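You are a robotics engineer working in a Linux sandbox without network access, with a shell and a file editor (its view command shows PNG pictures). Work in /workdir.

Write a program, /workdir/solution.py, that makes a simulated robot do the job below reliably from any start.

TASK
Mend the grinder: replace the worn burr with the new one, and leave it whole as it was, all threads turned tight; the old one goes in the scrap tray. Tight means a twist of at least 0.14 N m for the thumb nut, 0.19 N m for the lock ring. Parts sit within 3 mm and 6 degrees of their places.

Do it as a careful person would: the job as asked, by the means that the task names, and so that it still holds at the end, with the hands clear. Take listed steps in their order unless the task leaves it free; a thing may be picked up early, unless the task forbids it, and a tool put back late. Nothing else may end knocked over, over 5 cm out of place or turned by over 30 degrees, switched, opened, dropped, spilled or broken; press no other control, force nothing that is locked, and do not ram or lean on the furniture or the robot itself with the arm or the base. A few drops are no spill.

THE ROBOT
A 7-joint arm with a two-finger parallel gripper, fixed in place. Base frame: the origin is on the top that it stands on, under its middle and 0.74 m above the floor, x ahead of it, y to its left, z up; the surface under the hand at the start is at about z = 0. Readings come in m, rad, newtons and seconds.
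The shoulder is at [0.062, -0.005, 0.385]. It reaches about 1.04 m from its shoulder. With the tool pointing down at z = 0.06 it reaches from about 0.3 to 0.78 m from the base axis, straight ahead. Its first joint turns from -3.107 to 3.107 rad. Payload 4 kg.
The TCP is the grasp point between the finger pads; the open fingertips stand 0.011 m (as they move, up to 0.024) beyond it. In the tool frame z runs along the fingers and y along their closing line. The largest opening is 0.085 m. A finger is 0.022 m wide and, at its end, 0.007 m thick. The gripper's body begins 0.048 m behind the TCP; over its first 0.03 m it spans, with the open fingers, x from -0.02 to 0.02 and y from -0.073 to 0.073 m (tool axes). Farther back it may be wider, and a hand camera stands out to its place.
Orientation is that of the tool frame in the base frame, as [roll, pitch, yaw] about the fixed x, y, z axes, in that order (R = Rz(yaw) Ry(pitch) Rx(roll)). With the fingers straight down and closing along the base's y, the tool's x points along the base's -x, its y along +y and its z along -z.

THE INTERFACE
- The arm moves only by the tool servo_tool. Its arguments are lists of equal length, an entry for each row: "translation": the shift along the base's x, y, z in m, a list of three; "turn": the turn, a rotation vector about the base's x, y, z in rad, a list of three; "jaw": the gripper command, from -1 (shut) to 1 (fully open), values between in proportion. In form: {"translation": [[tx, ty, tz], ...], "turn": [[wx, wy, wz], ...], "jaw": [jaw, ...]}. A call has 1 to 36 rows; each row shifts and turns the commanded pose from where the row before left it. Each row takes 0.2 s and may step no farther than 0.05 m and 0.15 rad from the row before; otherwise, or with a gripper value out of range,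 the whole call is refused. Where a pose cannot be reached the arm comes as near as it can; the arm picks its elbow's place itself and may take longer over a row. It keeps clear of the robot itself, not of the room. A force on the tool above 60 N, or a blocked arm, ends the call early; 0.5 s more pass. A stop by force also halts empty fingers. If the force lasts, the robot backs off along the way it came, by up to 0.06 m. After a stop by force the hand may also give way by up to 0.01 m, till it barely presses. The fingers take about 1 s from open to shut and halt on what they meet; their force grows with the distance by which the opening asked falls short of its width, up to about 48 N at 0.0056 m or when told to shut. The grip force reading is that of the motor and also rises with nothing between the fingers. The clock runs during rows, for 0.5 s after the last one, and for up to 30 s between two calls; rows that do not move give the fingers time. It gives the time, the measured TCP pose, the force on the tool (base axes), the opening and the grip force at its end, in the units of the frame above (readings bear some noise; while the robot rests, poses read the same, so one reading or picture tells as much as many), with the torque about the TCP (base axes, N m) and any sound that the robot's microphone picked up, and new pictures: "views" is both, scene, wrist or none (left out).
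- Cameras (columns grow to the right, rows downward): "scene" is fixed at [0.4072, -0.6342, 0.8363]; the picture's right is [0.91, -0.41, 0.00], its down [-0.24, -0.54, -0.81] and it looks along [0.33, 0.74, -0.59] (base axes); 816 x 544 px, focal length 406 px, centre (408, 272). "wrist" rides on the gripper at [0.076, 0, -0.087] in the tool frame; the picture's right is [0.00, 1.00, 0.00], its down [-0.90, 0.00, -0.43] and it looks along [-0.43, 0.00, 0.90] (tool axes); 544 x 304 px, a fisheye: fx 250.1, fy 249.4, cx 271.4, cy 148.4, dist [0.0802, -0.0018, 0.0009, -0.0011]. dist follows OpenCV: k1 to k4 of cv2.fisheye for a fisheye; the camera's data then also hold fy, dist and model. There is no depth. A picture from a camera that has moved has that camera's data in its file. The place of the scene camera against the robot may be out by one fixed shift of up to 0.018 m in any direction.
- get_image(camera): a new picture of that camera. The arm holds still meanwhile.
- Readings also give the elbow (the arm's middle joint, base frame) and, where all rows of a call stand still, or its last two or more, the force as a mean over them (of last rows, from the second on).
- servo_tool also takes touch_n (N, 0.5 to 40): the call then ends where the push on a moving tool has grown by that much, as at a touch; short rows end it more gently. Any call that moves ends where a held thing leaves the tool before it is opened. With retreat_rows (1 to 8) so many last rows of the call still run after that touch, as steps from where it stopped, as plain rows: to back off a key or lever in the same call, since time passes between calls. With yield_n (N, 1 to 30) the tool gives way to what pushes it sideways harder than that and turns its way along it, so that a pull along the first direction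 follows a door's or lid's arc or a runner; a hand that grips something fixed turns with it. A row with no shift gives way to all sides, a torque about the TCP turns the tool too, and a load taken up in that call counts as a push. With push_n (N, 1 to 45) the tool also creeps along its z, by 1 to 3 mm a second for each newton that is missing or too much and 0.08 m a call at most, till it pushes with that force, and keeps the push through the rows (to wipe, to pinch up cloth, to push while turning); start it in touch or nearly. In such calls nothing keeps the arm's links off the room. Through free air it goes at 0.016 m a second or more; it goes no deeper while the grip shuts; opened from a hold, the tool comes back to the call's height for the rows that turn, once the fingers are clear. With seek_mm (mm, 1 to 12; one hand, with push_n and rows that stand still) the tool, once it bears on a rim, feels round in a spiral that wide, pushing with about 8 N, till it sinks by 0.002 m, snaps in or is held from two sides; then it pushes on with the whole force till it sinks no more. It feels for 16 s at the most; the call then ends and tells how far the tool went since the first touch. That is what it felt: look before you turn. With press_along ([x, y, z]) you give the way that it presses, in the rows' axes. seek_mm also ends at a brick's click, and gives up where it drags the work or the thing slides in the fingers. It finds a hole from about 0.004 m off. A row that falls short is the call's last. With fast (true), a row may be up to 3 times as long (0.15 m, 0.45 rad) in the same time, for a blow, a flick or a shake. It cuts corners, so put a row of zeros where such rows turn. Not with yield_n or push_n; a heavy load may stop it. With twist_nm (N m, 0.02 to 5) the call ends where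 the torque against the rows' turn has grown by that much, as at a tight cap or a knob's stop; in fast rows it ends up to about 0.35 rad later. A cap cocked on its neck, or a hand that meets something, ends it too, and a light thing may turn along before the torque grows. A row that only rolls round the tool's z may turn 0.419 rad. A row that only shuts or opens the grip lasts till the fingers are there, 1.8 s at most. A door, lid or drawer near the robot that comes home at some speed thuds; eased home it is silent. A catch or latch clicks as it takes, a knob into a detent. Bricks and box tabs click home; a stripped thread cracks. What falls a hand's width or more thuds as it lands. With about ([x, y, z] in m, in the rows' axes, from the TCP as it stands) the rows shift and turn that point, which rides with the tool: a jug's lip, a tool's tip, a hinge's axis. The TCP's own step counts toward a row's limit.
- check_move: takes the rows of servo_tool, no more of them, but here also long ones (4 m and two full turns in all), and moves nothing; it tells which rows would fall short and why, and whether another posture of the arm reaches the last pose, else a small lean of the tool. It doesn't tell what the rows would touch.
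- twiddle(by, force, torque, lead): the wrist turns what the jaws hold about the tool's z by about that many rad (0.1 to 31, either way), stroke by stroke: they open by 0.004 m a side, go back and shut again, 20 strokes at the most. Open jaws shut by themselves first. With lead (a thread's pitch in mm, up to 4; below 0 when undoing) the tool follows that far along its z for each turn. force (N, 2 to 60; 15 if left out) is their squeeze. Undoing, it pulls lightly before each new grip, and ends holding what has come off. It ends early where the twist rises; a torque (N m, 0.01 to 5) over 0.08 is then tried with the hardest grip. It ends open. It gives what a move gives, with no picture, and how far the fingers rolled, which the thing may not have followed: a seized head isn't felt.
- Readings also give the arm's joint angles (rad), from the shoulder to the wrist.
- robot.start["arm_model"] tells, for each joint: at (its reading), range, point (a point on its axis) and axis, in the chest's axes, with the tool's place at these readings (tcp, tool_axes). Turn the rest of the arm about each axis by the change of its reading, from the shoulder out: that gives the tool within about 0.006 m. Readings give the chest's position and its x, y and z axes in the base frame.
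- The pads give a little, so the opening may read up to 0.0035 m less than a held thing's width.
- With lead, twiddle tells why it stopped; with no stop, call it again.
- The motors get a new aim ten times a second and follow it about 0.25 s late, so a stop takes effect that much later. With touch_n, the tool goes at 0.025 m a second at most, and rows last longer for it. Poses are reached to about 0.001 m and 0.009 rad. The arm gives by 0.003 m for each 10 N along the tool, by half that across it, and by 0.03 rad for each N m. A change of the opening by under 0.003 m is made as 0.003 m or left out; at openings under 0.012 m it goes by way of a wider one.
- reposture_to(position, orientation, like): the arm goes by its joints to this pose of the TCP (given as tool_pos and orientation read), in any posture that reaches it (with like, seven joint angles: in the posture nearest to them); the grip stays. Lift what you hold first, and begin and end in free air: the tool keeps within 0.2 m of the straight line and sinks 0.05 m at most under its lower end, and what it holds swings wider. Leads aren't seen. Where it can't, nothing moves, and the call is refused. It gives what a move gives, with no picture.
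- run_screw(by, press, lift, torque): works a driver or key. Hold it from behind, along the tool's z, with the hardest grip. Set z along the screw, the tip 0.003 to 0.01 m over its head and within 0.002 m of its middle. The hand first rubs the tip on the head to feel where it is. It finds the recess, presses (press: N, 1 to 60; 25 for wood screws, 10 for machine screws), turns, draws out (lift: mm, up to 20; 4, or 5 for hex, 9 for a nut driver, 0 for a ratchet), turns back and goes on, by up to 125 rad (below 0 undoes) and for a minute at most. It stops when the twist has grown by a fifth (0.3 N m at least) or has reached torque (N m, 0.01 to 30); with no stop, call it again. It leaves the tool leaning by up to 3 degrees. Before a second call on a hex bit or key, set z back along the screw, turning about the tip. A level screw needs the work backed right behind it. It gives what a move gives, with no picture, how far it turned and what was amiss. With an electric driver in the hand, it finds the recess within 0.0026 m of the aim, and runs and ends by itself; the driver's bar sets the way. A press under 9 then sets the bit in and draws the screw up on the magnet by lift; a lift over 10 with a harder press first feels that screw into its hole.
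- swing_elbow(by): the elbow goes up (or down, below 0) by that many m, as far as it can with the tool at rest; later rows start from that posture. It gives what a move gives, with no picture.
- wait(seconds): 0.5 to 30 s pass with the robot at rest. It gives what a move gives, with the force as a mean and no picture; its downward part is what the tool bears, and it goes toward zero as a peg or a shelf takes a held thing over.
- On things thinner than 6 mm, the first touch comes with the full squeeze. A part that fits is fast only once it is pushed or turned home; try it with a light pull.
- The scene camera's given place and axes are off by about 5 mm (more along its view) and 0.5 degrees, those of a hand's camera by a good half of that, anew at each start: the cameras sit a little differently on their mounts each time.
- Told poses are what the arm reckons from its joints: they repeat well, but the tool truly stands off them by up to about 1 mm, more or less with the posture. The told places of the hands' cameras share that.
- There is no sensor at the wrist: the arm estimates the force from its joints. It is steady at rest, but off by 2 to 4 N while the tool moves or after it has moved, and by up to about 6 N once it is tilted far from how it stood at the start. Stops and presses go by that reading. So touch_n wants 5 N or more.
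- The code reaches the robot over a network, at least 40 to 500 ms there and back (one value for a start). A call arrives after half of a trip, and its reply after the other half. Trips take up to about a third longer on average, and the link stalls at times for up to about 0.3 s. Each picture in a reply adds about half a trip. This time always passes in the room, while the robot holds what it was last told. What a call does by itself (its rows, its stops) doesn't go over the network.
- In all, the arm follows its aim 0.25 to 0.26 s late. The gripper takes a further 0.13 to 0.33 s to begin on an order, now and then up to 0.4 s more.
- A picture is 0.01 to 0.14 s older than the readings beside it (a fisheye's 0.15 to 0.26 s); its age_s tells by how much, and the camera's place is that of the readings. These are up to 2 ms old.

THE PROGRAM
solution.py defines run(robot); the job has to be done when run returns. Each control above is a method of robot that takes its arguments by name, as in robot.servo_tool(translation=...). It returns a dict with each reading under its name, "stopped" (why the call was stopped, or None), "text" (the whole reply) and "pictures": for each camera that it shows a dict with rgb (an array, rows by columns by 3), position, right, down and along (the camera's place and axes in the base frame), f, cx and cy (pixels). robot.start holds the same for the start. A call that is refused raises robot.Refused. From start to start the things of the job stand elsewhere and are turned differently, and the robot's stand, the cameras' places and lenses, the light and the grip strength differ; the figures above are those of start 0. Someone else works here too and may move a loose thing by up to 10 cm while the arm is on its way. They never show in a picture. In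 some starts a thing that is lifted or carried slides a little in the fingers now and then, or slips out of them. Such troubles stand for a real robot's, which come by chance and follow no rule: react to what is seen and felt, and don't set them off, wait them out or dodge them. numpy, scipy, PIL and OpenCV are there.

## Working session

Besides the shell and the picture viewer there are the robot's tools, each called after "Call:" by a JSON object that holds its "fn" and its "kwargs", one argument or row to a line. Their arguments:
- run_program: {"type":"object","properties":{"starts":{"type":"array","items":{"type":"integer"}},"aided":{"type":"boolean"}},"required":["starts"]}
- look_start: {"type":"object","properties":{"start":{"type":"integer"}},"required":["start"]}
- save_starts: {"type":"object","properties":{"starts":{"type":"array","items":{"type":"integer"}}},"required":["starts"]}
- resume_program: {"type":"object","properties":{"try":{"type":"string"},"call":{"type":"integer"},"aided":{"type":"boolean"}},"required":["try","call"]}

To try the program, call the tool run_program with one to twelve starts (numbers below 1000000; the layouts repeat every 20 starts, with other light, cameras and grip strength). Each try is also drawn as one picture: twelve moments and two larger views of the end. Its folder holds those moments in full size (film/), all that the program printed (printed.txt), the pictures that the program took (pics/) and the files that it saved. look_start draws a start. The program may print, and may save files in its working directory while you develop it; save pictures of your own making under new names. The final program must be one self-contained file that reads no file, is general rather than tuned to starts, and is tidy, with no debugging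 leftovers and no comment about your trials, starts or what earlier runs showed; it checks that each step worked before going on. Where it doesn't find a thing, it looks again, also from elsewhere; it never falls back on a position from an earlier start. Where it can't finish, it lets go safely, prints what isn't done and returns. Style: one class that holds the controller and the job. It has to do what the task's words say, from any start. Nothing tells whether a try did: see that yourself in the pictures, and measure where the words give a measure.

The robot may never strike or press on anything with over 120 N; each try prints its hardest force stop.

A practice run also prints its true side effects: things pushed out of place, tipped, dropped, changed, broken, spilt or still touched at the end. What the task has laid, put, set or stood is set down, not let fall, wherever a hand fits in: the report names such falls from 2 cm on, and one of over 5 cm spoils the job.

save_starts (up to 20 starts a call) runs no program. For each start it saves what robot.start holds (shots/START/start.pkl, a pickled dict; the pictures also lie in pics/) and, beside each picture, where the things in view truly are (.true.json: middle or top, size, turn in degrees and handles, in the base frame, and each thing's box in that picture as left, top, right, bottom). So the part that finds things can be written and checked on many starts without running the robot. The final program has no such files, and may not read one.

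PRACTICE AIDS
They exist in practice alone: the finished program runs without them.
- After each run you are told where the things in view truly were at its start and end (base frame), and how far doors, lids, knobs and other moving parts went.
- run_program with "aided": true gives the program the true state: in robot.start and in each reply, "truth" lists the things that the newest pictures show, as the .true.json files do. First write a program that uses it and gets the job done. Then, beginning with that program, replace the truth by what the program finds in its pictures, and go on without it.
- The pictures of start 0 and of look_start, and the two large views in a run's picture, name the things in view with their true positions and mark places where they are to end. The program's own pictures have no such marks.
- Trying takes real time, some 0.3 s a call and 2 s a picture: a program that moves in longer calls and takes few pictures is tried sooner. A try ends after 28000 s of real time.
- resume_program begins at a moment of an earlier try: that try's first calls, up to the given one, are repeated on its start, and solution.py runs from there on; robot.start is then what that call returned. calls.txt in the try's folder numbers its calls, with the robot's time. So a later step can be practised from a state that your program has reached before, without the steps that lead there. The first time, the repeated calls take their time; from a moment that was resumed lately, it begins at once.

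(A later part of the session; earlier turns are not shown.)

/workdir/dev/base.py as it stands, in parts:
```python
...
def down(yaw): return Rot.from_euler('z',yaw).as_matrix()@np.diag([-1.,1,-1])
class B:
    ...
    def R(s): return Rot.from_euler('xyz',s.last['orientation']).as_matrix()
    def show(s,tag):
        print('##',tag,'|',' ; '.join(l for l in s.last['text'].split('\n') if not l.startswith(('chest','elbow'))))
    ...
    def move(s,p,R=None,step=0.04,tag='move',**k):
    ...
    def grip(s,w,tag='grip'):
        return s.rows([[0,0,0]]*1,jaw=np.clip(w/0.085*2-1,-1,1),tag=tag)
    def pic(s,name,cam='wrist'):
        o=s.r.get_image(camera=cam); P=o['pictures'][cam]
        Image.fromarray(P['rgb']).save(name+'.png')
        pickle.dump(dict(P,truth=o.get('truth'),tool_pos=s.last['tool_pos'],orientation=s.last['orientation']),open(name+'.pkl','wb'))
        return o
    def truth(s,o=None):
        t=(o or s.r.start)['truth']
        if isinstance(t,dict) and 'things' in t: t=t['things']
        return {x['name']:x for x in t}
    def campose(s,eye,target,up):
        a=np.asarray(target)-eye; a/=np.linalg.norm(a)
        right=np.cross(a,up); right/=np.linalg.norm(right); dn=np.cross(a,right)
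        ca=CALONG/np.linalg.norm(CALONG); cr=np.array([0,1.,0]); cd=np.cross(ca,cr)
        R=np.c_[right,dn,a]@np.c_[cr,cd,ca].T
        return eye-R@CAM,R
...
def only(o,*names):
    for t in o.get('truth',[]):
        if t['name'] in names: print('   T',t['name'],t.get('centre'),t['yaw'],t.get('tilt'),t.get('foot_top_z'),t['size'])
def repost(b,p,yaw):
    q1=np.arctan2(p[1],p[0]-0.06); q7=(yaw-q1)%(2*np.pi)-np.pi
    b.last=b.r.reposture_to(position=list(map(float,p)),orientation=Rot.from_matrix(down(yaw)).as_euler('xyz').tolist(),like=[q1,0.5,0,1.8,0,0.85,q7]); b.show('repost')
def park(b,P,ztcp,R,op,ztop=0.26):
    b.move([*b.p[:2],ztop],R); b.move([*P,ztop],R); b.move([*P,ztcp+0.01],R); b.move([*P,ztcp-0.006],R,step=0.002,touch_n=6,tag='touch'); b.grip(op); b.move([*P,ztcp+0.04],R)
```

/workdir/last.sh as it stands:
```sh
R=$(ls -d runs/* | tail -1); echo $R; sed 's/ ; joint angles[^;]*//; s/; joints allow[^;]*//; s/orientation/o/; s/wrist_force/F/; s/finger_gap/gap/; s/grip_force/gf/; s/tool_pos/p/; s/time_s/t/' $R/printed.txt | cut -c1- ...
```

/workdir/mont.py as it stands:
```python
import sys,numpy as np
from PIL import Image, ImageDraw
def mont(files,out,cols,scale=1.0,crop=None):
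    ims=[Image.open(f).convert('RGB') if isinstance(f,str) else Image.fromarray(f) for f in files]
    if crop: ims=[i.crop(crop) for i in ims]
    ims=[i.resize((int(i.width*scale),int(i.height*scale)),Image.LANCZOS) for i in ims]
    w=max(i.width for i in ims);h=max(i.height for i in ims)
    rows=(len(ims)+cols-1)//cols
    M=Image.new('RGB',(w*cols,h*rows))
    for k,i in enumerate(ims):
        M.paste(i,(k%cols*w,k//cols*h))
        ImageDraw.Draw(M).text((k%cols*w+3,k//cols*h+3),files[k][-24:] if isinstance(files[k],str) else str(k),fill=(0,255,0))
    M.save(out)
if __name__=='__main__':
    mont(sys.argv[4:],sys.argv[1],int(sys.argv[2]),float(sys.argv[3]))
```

Call:
{"fn": "resume_program", "kwargs": {
  "try": "004_start0",
  "call": 64,
  "aided": true
}}

```text
start 0: the program ran to its end; ended at 464 s after 70 calls; force stops 0; side effects: none; picture: runs/005_start0/film.png
truly, at the start (base frame, m): new burr middle [0.38, -0.059, 0.013], turned 11.0 degrees; lock ring middle [0.39, 0.12, 0.153], turned 0.0 degrees; bean hopper middle [0.39, 0.12, 0.192], turned 0.0 degrees; hopper lid middle [0.39, 0.12, 0.23], turned 0.0 degrees; scrap tray top [0.679, 0.204, 0.004], turned -6.0 degrees
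truly, at the end (base frame, m): new burr middle [0.38, -0.059, 0.013], turned 11.0 degrees; bean feeder middle [0.39, 0.12, 0.165], turned 0.0 degrees; thumb nut middle [0.39, 0.12, 0.181], turned 27.0 degrees; ring burr middle [0.471, -0.12, 0.014], turned 0.0 degrees; lock ring middle [0.47, -0.02, 0.018], turned -179.0 degrees; bean hopper middle [0.551, -0.06, 0.03], turned 0.0 degrees; hopper lid middle [0.551, 0.051, 0.014], turned 0.0 degrees; worn burr middle [0.39, 0.12, 0.147], turned 0.0 degrees; scrap tray top [0.679, 0.204, 0.004], turned -6.0 degrees; scrap tray middle [0.679, 0.204, 0.013], turned -6.0 degrees
65] 0.0 0 [0.16, 0.169] [0.02, 0.02, 0.009]
   T thumb nut [0.39, 0.12, 0.178] -165.0 0 [0.172, 0.184] [0.021, 0.021, 0.012]
   T worn burr [0.39, 0.12, 0.147] 0.0 0 [0.134, 0.16] [0.03, 0.03, 0.026]
## twiddle | time_s: 377.2 ; tool_pos: [0.39, 0.1201, 0.1993] ; orientation: [-3.136, -0.017, -2.072] ; wrist_force: [-0.2, 0.3, 1.6] ; mean force: [-0.26, 0.41, 1.62] ; moment: [0.08, -0.05, -0.08] ; finger_gap: 0.0324 ; grip_force: 0.0 ; joint angles: [-0.415, 0.801, -1.203, 2.079, 0.948, 0.99, 2.897] ; fingers rolled: -3.997 ; strokes: 2
   T bean feeder [0.39, 0.12, 0.165] 0.0 0 [0.16, 0.169] [0.02, 0.02, 0.009]
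   T thumb nut [0.39, 0.12, 0.179] 63.0 0 [0.173, 0.185] [0.021, 0.021, 0.012]
   T worn burr [0.39, 0.12, 0.147] 0.0 0 [0.134, 0.16] [0.03, 0.03, 0.026]
## twiddle | time_s: 412.8 ; tool_pos: [0.3899, 0.1201, 0.2003] ; orientation: [-3.134, 0.018, 1.92] ; wrist_force: [-0.2, 0.2, -0.1] ; mean force: [-0.23, 0.22, -0.18] ; moment: [-0.1, -0.05, -0.04] ; finger_gap: 0.0324 ; grip_force: 0.2 ; joint angles: [-0.086, 0.51, -0.604, 2.093, 0.482, 0.686, 1.077] ; fingers rolled: -3.997 ; strokes: 3
   T bean feeder [0.39, 0.12, 0.165] 0.0 0 [0.16, 0.169] [0.02, 0.02, 0.009]
   T thumb nut [0.39, 0.12, 0.18] -70.0 0 [0.174, 0.186] [0.021, 0.021, 0.012]
   T worn burr [0.39, 0.12, 0.147] 0.0 0 [0.134, 0.16] [0.03, 0.03, 0.026]
## twiddle | time_s: 439.4 ; tool_pos: [0.3901, 0.1201, 0.2012] ; orientation: [-3.124, 0.008, 2.754] ; wrist_force: [-0.6, 0.0, -0.4] ; mean force: [-0.52, -0.1, -0.38] ; moment: [0.0, -0.17, -0.13] ; finger_gap: 0.0324 ; grip_force: 0.1 ; joint angles: [-0.232, 0.581, -0.829, 2.086, 0.656, 0.763, 1.735] ; fingers rolled: -3.997 ; strokes: 3
   T bean feeder [0.39, 0.12, 0.165] 0.0 0 [0.16, 0.169] [0.02, 0.02, 0.009]
   T thumb nut [0.39, 0.12, 0.181] 159.0 0 [0.175, 0.187] [0.021, 0.021, 0.012]
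   T worn burr [0.39, 0.12, 0.147] 0.0 0 [0.134, 0.16] [0.03, 0.03, 0.026]
## twiddle | time_s: 463.2 ; tool_pos: [0.3898, 0.1203, 0.202] ; orientation: [-3.124, -0.006, -2.688] ; wrist_force: [0.5, -1.1, 0.4] ; mean force: [0.53, -1.09, 0.44] ; moment: [0.17, 0.1, -0.15] ; finger_gap: 0.0324 ; grip_force: 0.0 ; joint angles: [-0.353, 0.684, -1.047, 2.086, 0.824, 0.869, 2.405] ; fingers rolled: -3.997 ; strokes: 3
   T bean feeder [0.39, 0.12, 0.165] 0.0 0 [0.16, 0.169] [0.02, 0.02, 0.009]
   T thumb nut [0.39, 0.12, 0.181] 27.0 0 [0.175, 0.187] [0.021, 0.021, 0.012]
   T worn burr [0.39, 0.12, 0.147] 0.0 0 [0.134, 0.16] [0.03, 0.03, 0.026]
```

```bash
cd /workdir; bash last.sh | grep -v '## move'; R=$(ls -d runs/* | tail -1); python3 mont.py v/a.png 3 1.2 $R/{e0,e1,f0,f1,f2,f3,f4,f5,g0,g1,g2,g4}.png
```

```text
runs/005_start0
## repost | t: 177.9 ; p: [0.3898, 0.1192, 0.3001] ; o: [-3.14, -0.002, 0.005] ; F: [0.6, 0.1, -0.9] ; moment: [0.06, 0.0, -0.14] ; gap: 0.0588 ; gf: 46.2
   T lock ring [0.39, 0.119, 0.28] -179.0 1 [0.262, 0.298] [0.059, 0.059, 0.035]
## touch | t: 187.3 ; p: [0.4695, -0.02, 0.0382] ; o: [-3.14, 0.003, 0.005] ; F: [-1.7, 0.1, 0.9] ; moment: [0.06, -0.39, 0.0] ; gap: 0.0588 ; gf: 46.1; stopped in row 8: the force on the tool changed by as much as was asked; the commanded pose now lies on the row's line, as far along as the tool got
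## grip | t: 188.8 ; p: [0.4696, -0.02, 0.0381] ; o: [-3.14, 0.003, 0.005] ; F: [-1.3, 0.2, 0.5] ; mean force: [-1.31, 0.22, 0.53] ; moment: [0.03, -0.41, 0.0] ; gap: 0.0752 ; gf: 0.1
   T lock ring [0.47, -0.02, 0.018] -179.0 0 [0.0, 0.035] [0.059, 0.059, 0.035]
## grip | t: 208.8 ; p: [0.3899, 0.1201, 0.259] ; o: [-3.138, 0.007, 0.0] ; F: [-0.8, 1.5, -0.7] ; mean force: [-0.53, 1.7, -0.45] ; moment: [-0.13, -0.22, 0.01] ; gap: 0.06 ; gf: 0.0
## grip | t: 214.6 ; p: [0.3903, 0.1197, 0.1713] ; o: [-3.14, -0.002, 0.0] ; F: [0.7, -0.2, 1.1] ; mean force: [0.49, -0.21, 1.0] ; moment: [0.11, -0.05, 0.08] ; gap: 0.046 ; gf: 47.2
   T ring burr [0.389, 0.121, 0.215] 0.0 0 [0.201, 0.229] [0.052, 0.046, 0.028]
## touch | t: 228.9 ; p: [0.4707, -0.1202, 0.0394] ; o: [-3.141, -0.002, 0.0] ; F: [-0.3, -0.1, 1.0] ; moment: [0.09, -0.14, -0.03] ; gap: 0.046 ; gf: 47.0; stopped in row 8: the force on the tool changed by as much as was asked; the commanded pose now lies on the row's line, as far along as the tool got
## grip | t: 230.3 ; p: [0.4705, -0.1204, 0.0394] ; o: [3.136, 0.0, 0.005] ; F: [-1.1, -0.1, -0.1] ; mean force: [-0.39, -0.26, 0.27] ; moment: [0.06, -0.26, -0.06] ; gap: 0.0656 ; gf: 0.0
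   T ring burr [0.471, -0.12, 0.014] 0.0 0 [0.0, 0.028] [0.052, 0.046, 0.028]
## grip | t: 252.0 ; p: [0.3898, 0.1206, 0.2596] ; o: [-3.14, 0.001, -0.002] ; F: [-0.9, -0.5, -0.3] ; mean force: [-0.91, -0.56, -0.33] ; moment: [0.15, -0.19, 0.0] ; gap: 0.0348 ; gf: 0.0
## twiddle | t: 268.7 ; p: [0.3893, 0.119, 0.1956] ; o: [-3.14, 0.0, -2.29] ; F: [-1.4, 0.2, -0.5] ; mean force: [-1.4, 0.16, -0.41] ; moment: [0.12, -0.28, -0.02] ; gap: 0.0324 ; gf: 0.1; fingers rolled: -3.997 ; strokes: 2
   T bean feeder [0.39, 0.12, 0.165] 0.0 0 [0.16, 0.169] [0.02, 0.02, 0.009]
   T thumb nut [0.39, 0.12, 0.176] -131.0 0 [0.17, 0.182] [0.021, 0.021, 0.012]
   T worn burr [0.39, 0.12, 0.147] 0.0 0 [0.134, 0.16] [0.03, 0.03, 0.026]
## twiddle | t: 304.2 ; p: [0.3899, 0.12, 0.1968] ; o: [-3.136, 0.0, 1.7] ; F: [0.2, 0.8, 0.8] ; mean force: [0.19, 0.65, 0.73] ; moment: [-0.07, 0.03, -0.14] ; gap: 0.0324 ; gf: 0.1; fingers rolled: -3.997 ; strokes: 3
   T bean feeder [0.39, 0.12, 0.165] 0.0 0 [0.16, 0.169] [0.02, 0.02, 0.009]
   T thumb nut [0.39, 0.12, 0.177] 98.0 0 [0.171, 0.183] [0.021, 0.021, 0.012]
   T worn burr [0.39, 0.12, 0.147] 0.0 0 [0.134, 0.16] [0.03, 0.03, 0.026]
## twiddle | t: 330.2 ; p: [0.3899, 0.1203, 0.1975] ; o: [-3.133, -0.002, 2.541] ; F: [-0.2, 0.8, 0.5] ; mean force: [-0.13, 0.91, 0.5] ; moment: [-0.11, -0.12, -0.03] ; gap: 0.0324 ; gf: 0.2; fingers rolled: -3.997 ; strokes: 3
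   T bean feeder [0.39, 0.12, 0.165] 0.0 0 [0.16, 0.169] [0.02, 0.02, 0.009]
   T thumb nut [0.39, 0.12, 0.177] -33.0 0 [0.171, 0.183] [0.021, 0.021, 0.012]
   T worn burr [0.39, 0.12, 0.147] 0.0 0 [0.134, 0.16] [0.03, 0.03, 0.026]
## twiddle | t: 354.1 ; p: [0.3903, 0.1203, 0.1979] ; o: [-3.135, -0.011, -2.906] ; F: [0.2, 0.3, -0.2] ; mean force: [0.14, 0.24, -0.15] ; moment: [-0.01, -0.09, -0.01] ; gap: 0.0324 ; gf: 0.1; fingers rolled: -3.997 ; strokes: 3
   T bean feeder [0.39, 0.12, 0.165] 0.0 0 [0.16, 0.169] [0.02, 0.02, 0.009]
   T thumb nut [0.39, 0.12, 0.178] -165.0 0 [0.172, 0.184] [0.021, 0.021, 0.012]
   T worn burr [0.39, 0.12, 0.147] 0.0 0 [0.134, 0.16] [0.03, 0.03, 0.026]
## twiddle | t: 377.2 ; p: [0.39, 0.1201, 0.1993] ; o: [-3.136, -0.017, -2.072] ; F: [-0.2, 0.3, 1.6] ; mean force: [-0.26, 0.41, 1.62] ; moment: [0.08, -0.05, -0.08] ; gap: 0.0324 ; gf: 0.0; fingers rolled: -3.997 ; strokes: 2
   T bean feeder [0.39, 0.12, 0.165] 0.0 0 [0.16, 0.169] [0.02, 0.02, 0.009]
   T thumb nut [0.39, 0.12, 0.179] 63.0 0 [0.173, 0.185] [0.021, 0.021, 0.012]
   T worn burr [0.39, 0.12, 0.147] 0.0 0 [0.134, 0.16] [0.03, 0.03, 0.026]
## twiddle | t: 412.8 ; p: [0.3899, 0.1201, 0.2003] ; o: [-3.134, 0.018, 1.92] ; F: [-0.2, 0.2, -0.1] ; mean force: [-0.23, 0.22, -0.18] ; moment: [-0.1, -0.05, -0.04] ; gap: 0.0324 ; gf: 0.2; fingers rolled: -3.997 ; strokes: 3
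   T bean feeder [0.39, 0.12, 0.165] 0.0 0 [0.16, 0.169] [0.02, 0.02, 0.009]
   T thumb nut [0.39, 0.12, 0.18] -70.0 0 [0.174, 0.186] [0.021, 0.021, 0.012]
   T worn burr [0.39, 0.12, 0.147] 0.0 0 [0.134, 0.16] [0.03, 0.03, 0.026]
## twiddle | t: 439.4 ; p: [0.3901, 0.1201, 0.2012] ; o: [-3.124, 0.008, 2.754] ; F: [-0.6, 0.0, -0.4] ; mean force: [-0.52, -0.1, -0.38] ; moment: [0.0, -0.17, -0.13] ; gap: 0.0324 ; gf: 0.1; fingers rolled: -3.997 ; strokes: 3
   T bean feeder [0.39, 0.12, 0.165] 0.0 0 [0.16, 0.169] [0.02, 0.02, 0.009]
   T thumb nut [0.39, 0.12, 0.181] 159.0 0 [0.175, 0.187] [0.021, 0.021, 0.012]
   T worn burr [0.39, 0.12, 0.147] 0.0 0 [0.134, 0.16] [0.03, 0.03, 0.026]
## twiddle | t: 463.2 ; p: [0.3898, 0.1203, 0.202] ; o: [-3.124, -0.006, -2.688] ; F: [0.5, -1.1, 0.4] ; mean force: [0.53, -1.09, 0.44] ; moment: [0.17, 0.1, -0.15] ; gap: 0.0324 ; gf: 0.0; fingers rolled: -3.997 ; strokes: 3
   T bean feeder [0.39, 0.12, 0.165] 0.0 0 [0.16, 0.169] [0.02, 0.02, 0.009]
   T thumb nut [0.39, 0.12, 0.181] 27.0 0 [0.175, 0.187] [0.021, 0.021, 0.012]
   T worn burr [0.39, 0.12, 0.147] 0.0 0 [0.134, 0.16] [0.03, 0.03, 0.026]
134 463.5 s get_image
```

View /workdir/v/a.png

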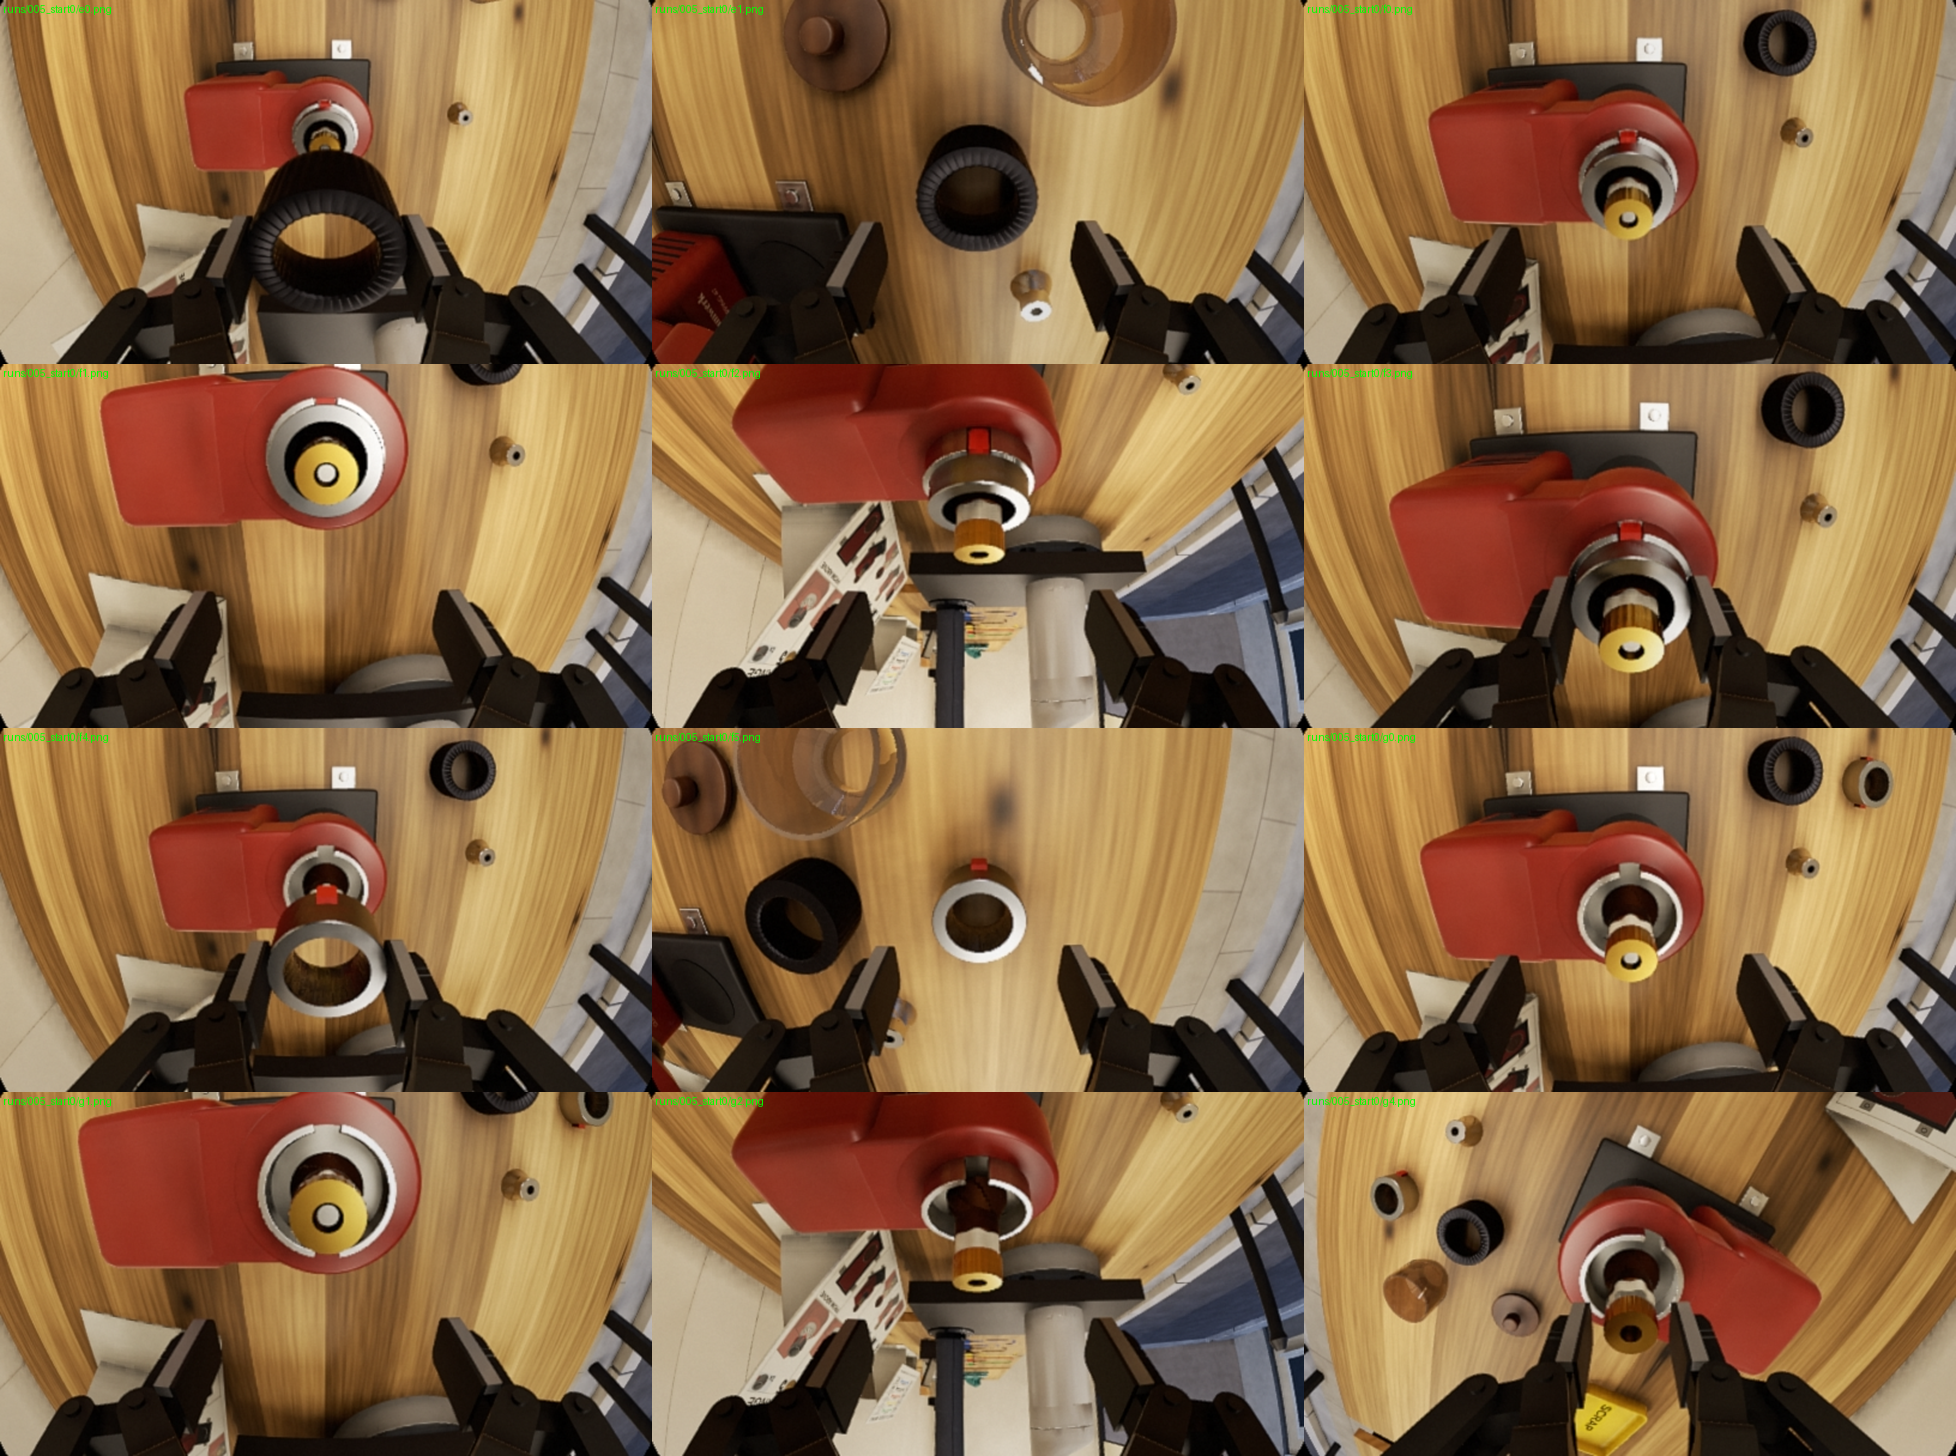

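```bash
cd /workdir
cat > dev/e5.py <<'E'
def run(robot):
    b=B(robot); b.jaw=-1; g=np.array([0.39,0.12]); R=down(np.pi)
    for k in range(8):
        b.last=robot.twiddle(by=-2.0,force=30,lead=-1.25,torque=1.0); b.show('twiddle'); only(b.pic('g4'),'thumb nut')
        if 'come off' in b.last['text']: break
    print({k:v for k,v in b.last.items() if k not in('pictures','truth','text')})
    b.move([*g,0.215],step=0.003); b.move([*g,0.28]); repost(b,[*g,0.28],np.pi); o=b.pic('h0'); only(o,'thumb nut')
    dz=b.p[2]-b.truth(o)['thumb nut']['foot_top_z'][0]
    park(b,[0.39,-0.15],dz,R,0.04); only(b.pic('h1'),'thumb nut')
    b.move([*b.p[:2],0.26],R,jaw=1); b.move([*g,0.26],R); b.move([*g,0.20],R); b.pic('h2')
    b.move([g[0]-0.05,g[1],0.18],R); b.pic('h3'); b.move([g[0],g[1],0.26],R)
    t=np.array([*g,0.155]); d=np.array([0.85,0,0.52]); z=np.array([0,0,1.])
    p,R2=b.campose(t+d*0.15,t+[0,0,0.02],-z)
    b.grip(0.035); b.move([*g,0.21],R); b.move([*g,0.1855],R,touch_n=8); b.grip(0); b.pic('h4')
    b.move([*g,0.21],R,step=0.003); b.move([*g,0.24],R); only(b.pic('h5'),'bean feeder','worn burr')
    park(b,[0.39,-0.23],0.1855-0.16,R,0.04); only(b.pic('h6'),'bean feeder')
    b.move([*b.p[:2],0.26],R); b.move([*g,0.26],R); b.move([*g,0.21],R); b.pic('h7'); b.move([*g,0.176],R,touch_n=8); b.grip(0)
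    b.move([*g,0.23],R,step=0.003); only(b.pic('h8'),'worn burr')
    park(b,[0.679,0.204],0.176-0.134+0.004,R,0.04); only(b.pic('h9'),'worn burr')
    b.move([*b.p[:2],0.26],R,jaw=1); b.move([*g,0.26],R); b.move([*g,0.20],R); b.pic('i0')
    b.move([g[0]-0.05,g[1],0.18],R); b.pic('i1'); b.move([g[0],g[1],0.26],R)
    b.move(p+[0,0,0.06],R2); b.move(p,R2); b.pic('i2'); b.move(p+[0,0,0.06],R2)
    b.move([g[0],g[1],0.26],R)
E
cat dev/base.py dev/e5.py > solution.py
```

```text
(no output)
```

Call:
{"fn": "resume_program", "kwargs": {
  "try": "005_start0",
  "call": 134,
  "aided": true
}}

```text
start 0: the program ran to its end; ended at 642 s after 66 calls; force stops 0; side effects: none; picture: runs/006_start0/film.png
truly, at the start (base frame, m): new burr middle [0.38, -0.059, 0.013], turned 11.0 degrees; lock ring middle [0.39, 0.12, 0.153], turned 0.0 degrees; bean hopper middle [0.39, 0.12, 0.192], turned 0.0 degrees; hopper lid middle [0.39, 0.12, 0.23], turned 0.0 degrees; scrap tray top [0.679, 0.204, 0.004], turned -6.0 degrees
truly, at the end (base frame, m): new burr middle [0.38, -0.059, 0.013], turned 11.0 degrees; bean feeder middle [0.39, -0.231, 0.005], turned 0.0 degrees; thumb nut middle [0.39, -0.15, 0.006], turned 122.0 degrees; ring burr middle [0.471, -0.12, 0.014], turned 0.0 degrees; lock ring middle [0.47, -0.02, 0.018], turned -179.0 degrees; bean hopper middle [0.551, -0.06, 0.03], turned 0.0 degrees; hopper lid middle [0.551, 0.051, 0.014], turned 0.0 degrees; worn burr middle [0.679, 0.204, 0.017], turned 0.0 degrees; scrap tray top [0.679, 0.204, 0.004], turned -6.0 degrees; scrap tray middle [0.679, 0.204, 0.013], turned -6.0 degrees
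0] ; moment: [0.2, -0.04, -0.15] ; finger_gap: 0.0853 ; grip_force: 0.0 ; joint angles: [0.206, 0.312, -0.178, 2.026, 0.08, 0.813, -0.433] ; joints allow a turn about the tool's z of: [4.014, -4.712]
## move | time_s: 631.6 ; tool_pos: [0.3901, 0.1205, 0.1998] ; orientation: [3.136, 0.005, 0.0] ; wrist_force: [0.3, 0.1, -0.7] ; moment: [-0.06, -0.06, -0.07] ; finger_gap: 0.0853 ; grip_force: 0.2 ; joint angles: [0.232, 0.436, -0.154, 2.103, 0.117, 0.616, -0.468] ; joints allow a turn about the tool's z of: [4.014, -4.712]
## move | time_s: 633.4 ; tool_pos: [0.3402, 0.1199, 0.1805] ; orientation: [-3.138, -0.002, 0.0] ; wrist_force: [0.1, 1.8, -1.4] ; moment: [-0.16, -0.01, -0.04] ; finger_gap: 0.0853 ; grip_force: 0.1 ; joint angles: [0.286, 0.41, -0.143, 2.278, 0.126, 0.459, -0.529] ; joints allow a turn about the tool's z of: [4.014, -4.712]
## move | time_s: 635.5 ; tool_pos: [0.3895, 0.12, 0.2603] ; orientation: [-3.138, -0.002, -0.002] ; wrist_force: [-0.5, -0.3, 0.1] ; moment: [-0.01, -0.13, -0.15] ; finger_gap: 0.0853 ; grip_force: 0.2 ; joint angles: [0.201, 0.305, -0.176, 2.033, 0.068, 0.806, -0.419] ; joints allow a turn about the tool's z of: [4.014, -4.712]
## move | time_s: 637.5 ; tool_pos: [0.4039, 0.1197, 0.2755] ; orientation: [3.136, 0.692, 0.0] ; wrist_force: [0.7, 2.2, 0.7] ; moment: [-0.35, 0.04, -0.01] ; finger_gap: 0.0853 ; grip_force: 0.1 ; joint angles: [0.103, 0.785, -0.209, 1.379, -0.04, 1.658, -0.291] ; joints allow a turn about the tool's z of: [3.665, -4.189]
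## move | time_s: 638.8 ; tool_pos: [0.4031, 0.1204, 0.2149] ; orientation: [3.138, 0.705, -0.007] ; wrist_force: [1.7, 1.1, 0.0] ; moment: [-0.17, 0.23, -0.07] ; finger_gap: 0.0853 ; grip_force: 0.1 ; joint angles: [0.105, 0.88, -0.197, 1.421, -0.033, 1.534, -0.279] ; joints allow a turn about the tool's z of: [3.665, -4.363]
## move | time_s: 640.5 ; tool_pos: [0.4032, 0.1195, 0.2752] ; orientation: [-3.138, 0.695, 0.005] ; wrist_force: [0.6, 1.0, -0.5] ; moment: [-0.2, 0.21, -0.2] ; finger_gap: 0.0853 ; grip_force: 0.0 ; joint angles: [0.099, 0.784, -0.206, 1.382, -0.045, 1.655, -0.283] ; joints allow a turn about the tool's z of: [3.665, -4.189]
## move | time_s: 642.3 ; tool_pos: [0.3903, 0.1198, 0.2595] ; orientation: [-3.142, 0.003, 0.0] ; wrist_force: [0.4, 1.2, 0.2] ; moment: [-0.17, -0.01, -0.04] ; finger_gap: 0.0853 ; grip_force: 0.1 ; joint angles: [0.188, 0.312, -0.194, 2.026, 0.08, 0.812, -0.429] ; joints allow a turn about the tool's z of: [4.014, -4.712]
```

```bash
cd /workdir; bash last.sh | grep -v '## move'; R=$(ls -d runs/* | tail -1); python3 mont.py v/a.png 3 1.2 $R/{h0,h1,h2,h3,h5,h6,h7,h8,h9,i0,i1,i2}.png
```

```text
runs/006_start0
## twiddle | t: 491.1 ; p: [0.3901, 0.1203, 0.2019] ; o: [-3.124, 0.0, -2.805] ; F: [0.5, 0.0, 0.1] ; mean force: [0.52, -0.01, 0.07] ; moment: [0.02, -0.06, -0.16] ; gap: 0.0324 ; gf: 0.0; fingers rolled: -2.007 ; strokes: 3
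   T thumb nut [0.39, 0.12, 0.182] 141.0 0 [0.176, 0.188] [0.021, 0.021, 0.012]
## twiddle | t: 519.8 ; p: [0.3894, 0.1202, 0.2029] ; o: [-3.125, 0.007, -2.922] ; F: [-0.1, -0.7, 0.0] ; mean force: [-0.05, -0.79, 0.13] ; moment: [0.07, 0.01, -0.1] ; gap: 0.0324 ; gf: 0.0; fingers rolled: -2.007 ; strokes: 3
   T thumb nut [0.39, 0.12, 0.182] -106.0 0 [0.176, 0.188] [0.021, 0.021, 0.012]
## twiddle | t: 536.0 ; p: [0.3899, 0.1199, 0.2083] ; o: [-3.124, -0.007, -2.047] ; F: [-0.8, 0.7, -1.5] ; moment: [-0.06, -0.25, -0.25] ; gap: 0.0212 ; gf: 47.7; fingers rolled: -1.937 ; strokes: 2 ; stopped: it has come off its thread and is still held
   T thumb nut [0.39, 0.12, 0.187] 4.0 0 [0.181, 0.193] [0.021, 0.021, 0.012]
{'stopped': 'it has come off its thread and is still held', 't': 536.0, 'p': [0.3899, 0.1199, 0.2083], 'o': [-3.124, -0.007, -2.047], 'F': [-0.8, 0.7, -1.5], 'moment': [-0.06, -0.25, -0.25], 'gap': 0.0212, 'gf': 47.7, 'joint angles': [-0.435, 0.778, -1.227, 2.086, 0.941, 0.991, 2.922], 'elbow': [0.32, -0.1312, 0.6891], 'chest position': [0.0, -0.0001, 0.3848], 'chest axes': [[1.0, 0.0, 0.0], [0.0, 1.0, 0.0], [0.0, 0.0, 1.0]], 'fingers rolled': -1.937, 'strokes': 2}
## repost | t: 549.9 ; p: [0.3895, 0.1206, 0.2803] ; o: [-3.14, 0.002, 0.003] ; F: [-0.1, 0.2, -0.2] ; moment: [0.01, -0.06, -0.27] ; gap: 0.0212 ; gf: 47.6
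   T thumb nut [0.39, 0.121, 0.259] 122.0 1 [0.253, 0.265] [0.021, 0.021, 0.012]
## touch | t: 559.0 ; p: [0.3897, -0.1504, 0.027] ; o: [3.138, -0.002, 0.003] ; F: [-1.0, 1.6, 0.5] ; moment: [-0.22, -0.11, -0.02] ; gap: 0.0212 ; gf: 48.1; stopped in row 8: the force on the tool changed by as much as was asked; the commanded pose now lies on the row's line, as far along as the tool got
## grip | t: 561.4 ; p: [0.3897, -0.1504, 0.027] ; o: [3.138, -0.002, 0.003] ; F: [-1.1, 1.6, 0.3] ; mean force: [-1.04, 1.61, 0.39] ; moment: [-0.2, -0.12, -0.01] ; gap: 0.0404 ; gf: 0.1
   T thumb nut [0.39, -0.15, 0.006] 122.0 0 [0.0, 0.012] [0.021, 0.021, 0.012]
## grip | t: 574.8 ; p: [0.3892, 0.1198, 0.2599] ; o: [-3.14, -0.002, -0.005] ; F: [-0.6, -0.3, -0.1] ; mean force: [-0.57, -0.35, -0.07] ; moment: [-0.01, -0.15, -0.18] ; gap: 0.0352 ; gf: 0.0
## grip | t: 579.5 ; p: [0.3899, 0.1201, 0.186] ; o: [-3.14, -0.002, -0.005] ; F: [-0.9, 0.8, -0.8] ; mean force: [-0.9, 0.61, -0.6] ; moment: [-0.1, -0.24, -0.09] ; gap: 0.0204 ; gf: 47.1
   T bean feeder [0.39, 0.12, 0.219] 0.0 0 [0.214, 0.224] [0.02, 0.02, 0.009]
   T worn burr [0.39, 0.12, 0.147] 0.0 0 [0.134, 0.16] [0.03, 0.03, 0.026]
## touch | t: 594.3 ; p: [0.39, -0.2306, 0.0258] ; o: [3.141, 0.0, 0.002] ; F: [-1.4, 0.5, 0.8] ; moment: [0.0, -0.22, 0.05] ; gap: 0.0204 ; gf: 47.3; stopped in row 8: the force on the tool changed by as much as was asked; the commanded pose now lies on the row's line, as far along as the tool got
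## grip | t: 595.7 ; p: [0.39, -0.2306, 0.0257] ; o: [3.141, 0.0, 0.002] ; F: [-1.2, 0.4, 0.5] ; mean force: [-1.25, 0.45, 0.5] ; moment: [-0.01, -0.2, 0.05] ; gap: 0.0404 ; gf: 0.0
   T bean feeder [0.39, -0.231, 0.005] 0.0 0 [0.0, 0.009] [0.02, 0.02, 0.009]
## grip | t: 609.9 ; p: [0.3902, 0.1201, 0.1769] ; o: [-3.14, 0.002, 0.0] ; F: [-2.1, -1.3, 3.8] ; mean force: [-1.0, 0.47, 1.38] ; moment: [-0.1, -0.18, 0.09] ; gap: 0.0204 ; gf: 48.4
   T worn burr [0.39, 0.121, 0.201] 0.0 0 [0.188, 0.214] [0.03, 0.03, 0.026]
## touch | t: 622.8 ; p: [0.6795, 0.2042, 0.0469] ; o: [3.138, 0.0, 0.0] ; F: [0.0, 0.1, 0.8] ; moment: [0.05, -0.12, -0.06] ; gap: 0.0204 ; gf: 47.3; stopped in row 8: the force on the tool changed by as much as was asked; the commanded pose now lies on the row's line, as far along as the tool got
## grip | t: 624.2 ; p: [0.6795, 0.2042, 0.0469] ; o: [3.138, 0.0, 0.0] ; F: [-0.2, 0.3, 0.6] ; mean force: [-0.08, 0.16, 0.74] ; moment: [0.01, -0.15, -0.06] ; gap: 0.0404 ; gf: 0.0
   T worn burr [0.679, 0.204, 0.017] 0.0 0 [0.004, 0.03] [0.03, 0.03, 0.026]
200 642.3 s servo_tool
```

View /workdir/v/a.png

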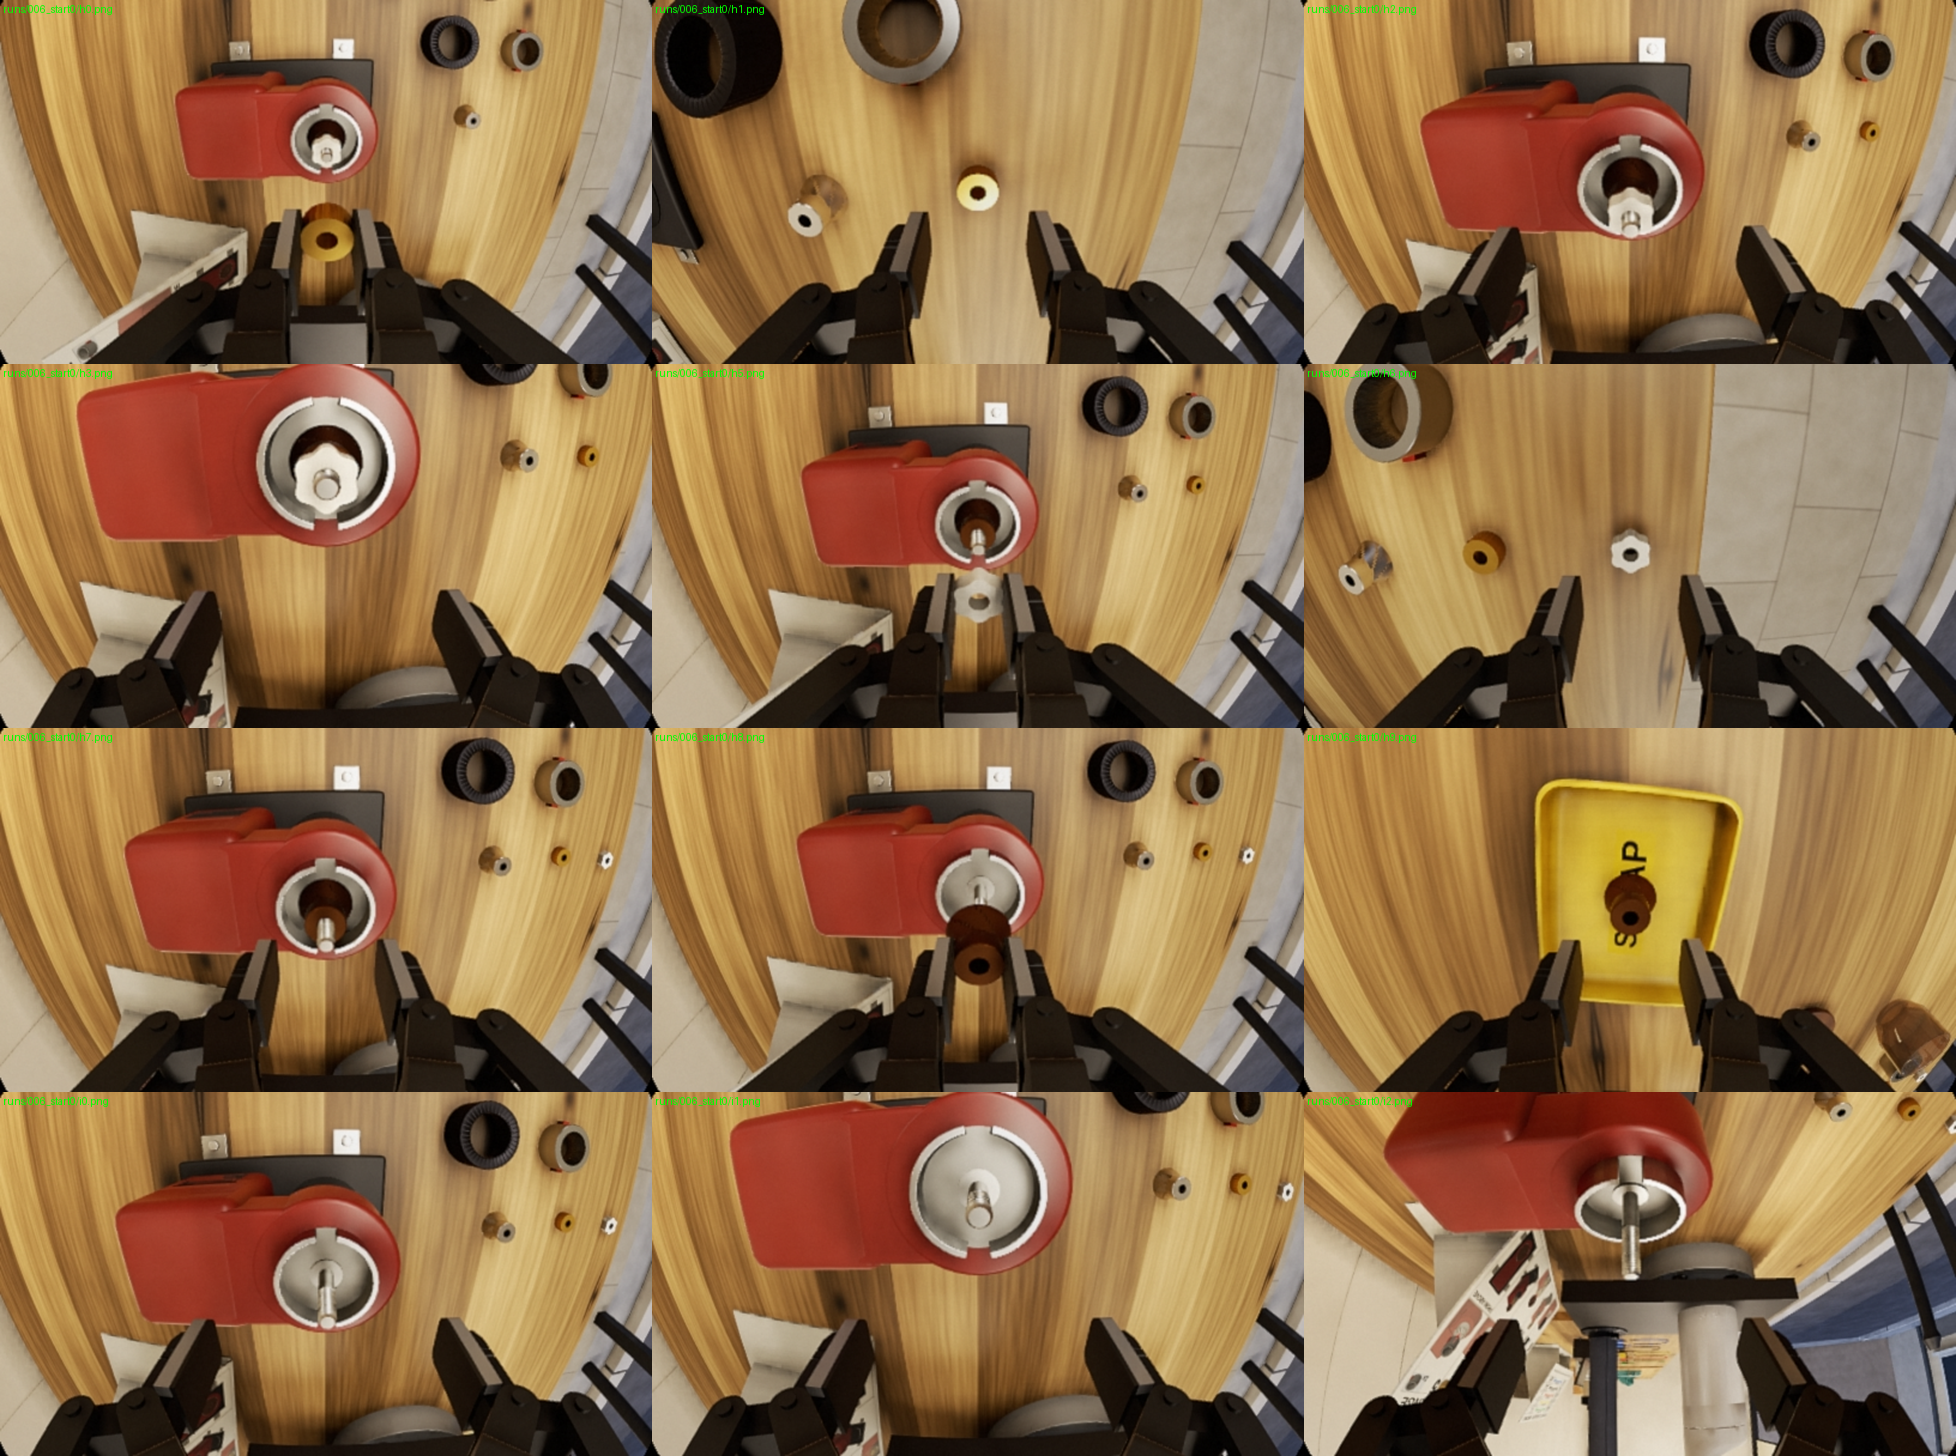

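```bash
cd /workdir
cat >> dev/base.py <<'E'
class C(B):
    def __init__(s,robot):
        super().__init__(robot); s.cp=s.p; s.cR=s.R
    def show(s,tag):
        L=s.last
        extra=[l for l in L['text'].split('\n') if not l.startswith(('chest','elbow','time_s','tool_pos','orient','wrist_f','moment','finger_gap','grip_force','joint','mean force'))]
        if tag=='move' and not extra: return
        print('##',tag,L['time_s'],L['tool_pos'],L['orientation'],'F',L['wrist_force'],'M',L['moment'],'gap',L['finger_gap'],L['grip_force'],'q3,7',L['joint angles'][2],L['joint angles'][6],extra)
    def rows(s,tr,tu=None,jaw=None,tag='',**k):
        o=super().rows(tr,tu,jaw,tag,**k)
        if o['stopped'] or 'push_n' in k or 'yield_n' in k:
            s.cp=np.r_[s.cp[:2],s.p[2]] if 'touch_n' in k else s.p
            if tu is not None and np.abs(tu).sum()>0.05: s.cR=s.R
        else:
            s.cp=s.cp+np.sum(tr,0)
            if tu is not None:
                for w in tu: s.cR=Rot.from_rotvec(w).as_matrix()@s.cR
        return o
    def move(s,p,R=None,step=0.04,tag='move',**k):
        d=np.asarray(p)-s.cp
        w=Rot.from_matrix(R@s.cR.T).as_rotvec() if R is not None else np.zeros(3)
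        n=int(max(1,np.ceil(np.linalg.norm(d)/step),np.ceil(np.linalg.norm(w)/0.14)))
        m=0
        while m<n:
            c=min(36,n-m); m+=c
            s.rows([d/n]*c,[w/n]*c,tag=tag,**k)
            if s.last['stopped']: break
        return s.last
    def sync(s): s.cp=s.p; s.cR=s.R
E
cat > dev/e6.py <<'E'
def run(robot):
    b=C(robot); b.jaw=1; g=np.array([0.39,0.12]); R=down(np.pi); n=np.array([0.38,-0.059])
    b.move([*n,0.26],R,jaw=0); b.move([*n,0.07],R); b.move([*n,0.0435],R); b.grip(0)
    b.move([*n,0.24]); b.move([*g,0.24]); only(b.pic('j0'),'new burr')
    for off in [(0,0),(0.001,0),(0.0015,0),(0.002,0),(-0.001,0),(-0.0015,0),(-0.002,0),(0,0.001),(0,0.002),(0,-0.001),(0,-0.002)]:
        b.move([*(g+off),0.226]); b.move([*(g+off),0.208],step=0.002,touch_n=6,tag=str(off)); b.move([*(g+off),0.226],step=0.01)
    only(b.pic('j1'),'new burr')
    off=(0.002,0.001)
    b.move([*(g+off),0.226]); b.move([*(g+off),0.208],step=0.002,touch_n=6,tag=str(off))
    b.rows([[0,0,0]]*3,push_n=8,seek_mm=4,tag='seek'); only(b.pic('j2'),'new burr')
    b.move([*b.cp[:2],0.17],step=0.003,touch_n=8,tag='seat'); b.grip(0.035); b.move([*g,0.22]); only(b.pic('j3'),'new burr')
    n=np.array([0.39,-0.2306])
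    b.move([*n,0.22]); b.move([*n,0.05]); b.move([*n,0.0258]); b.grip(0); b.move([*n,0.22]); b.move([*g,0.22]); b.move([*g,0.208])
    b.move([*g,0.18],step=0.002,touch_n=6,tag='feeder'); b.grip(0.035); b.move([*g,0.22]); only(b.pic('j4'),'bean feeder')
    n=np.array([0.3897,-0.1504])
    b.move([*n,0.22]); b.move([*n,0.05]); b.move([*n,0.0258]); b.grip(0); b.move([*n,0.22]); b.move([*g,0.22])
    b.rows([[0,0,0]]*8,[[0,0,0.38]]*8,tag='wind'); b.move([*g,0.208]); b.move([*g,0.19],step=0.002,touch_n=6,tag='nut'); only(b.pic('j5'),'thumb nut')
E
cat dev/base.py dev/e6.py > solution.py
```

```text
(no output)
```

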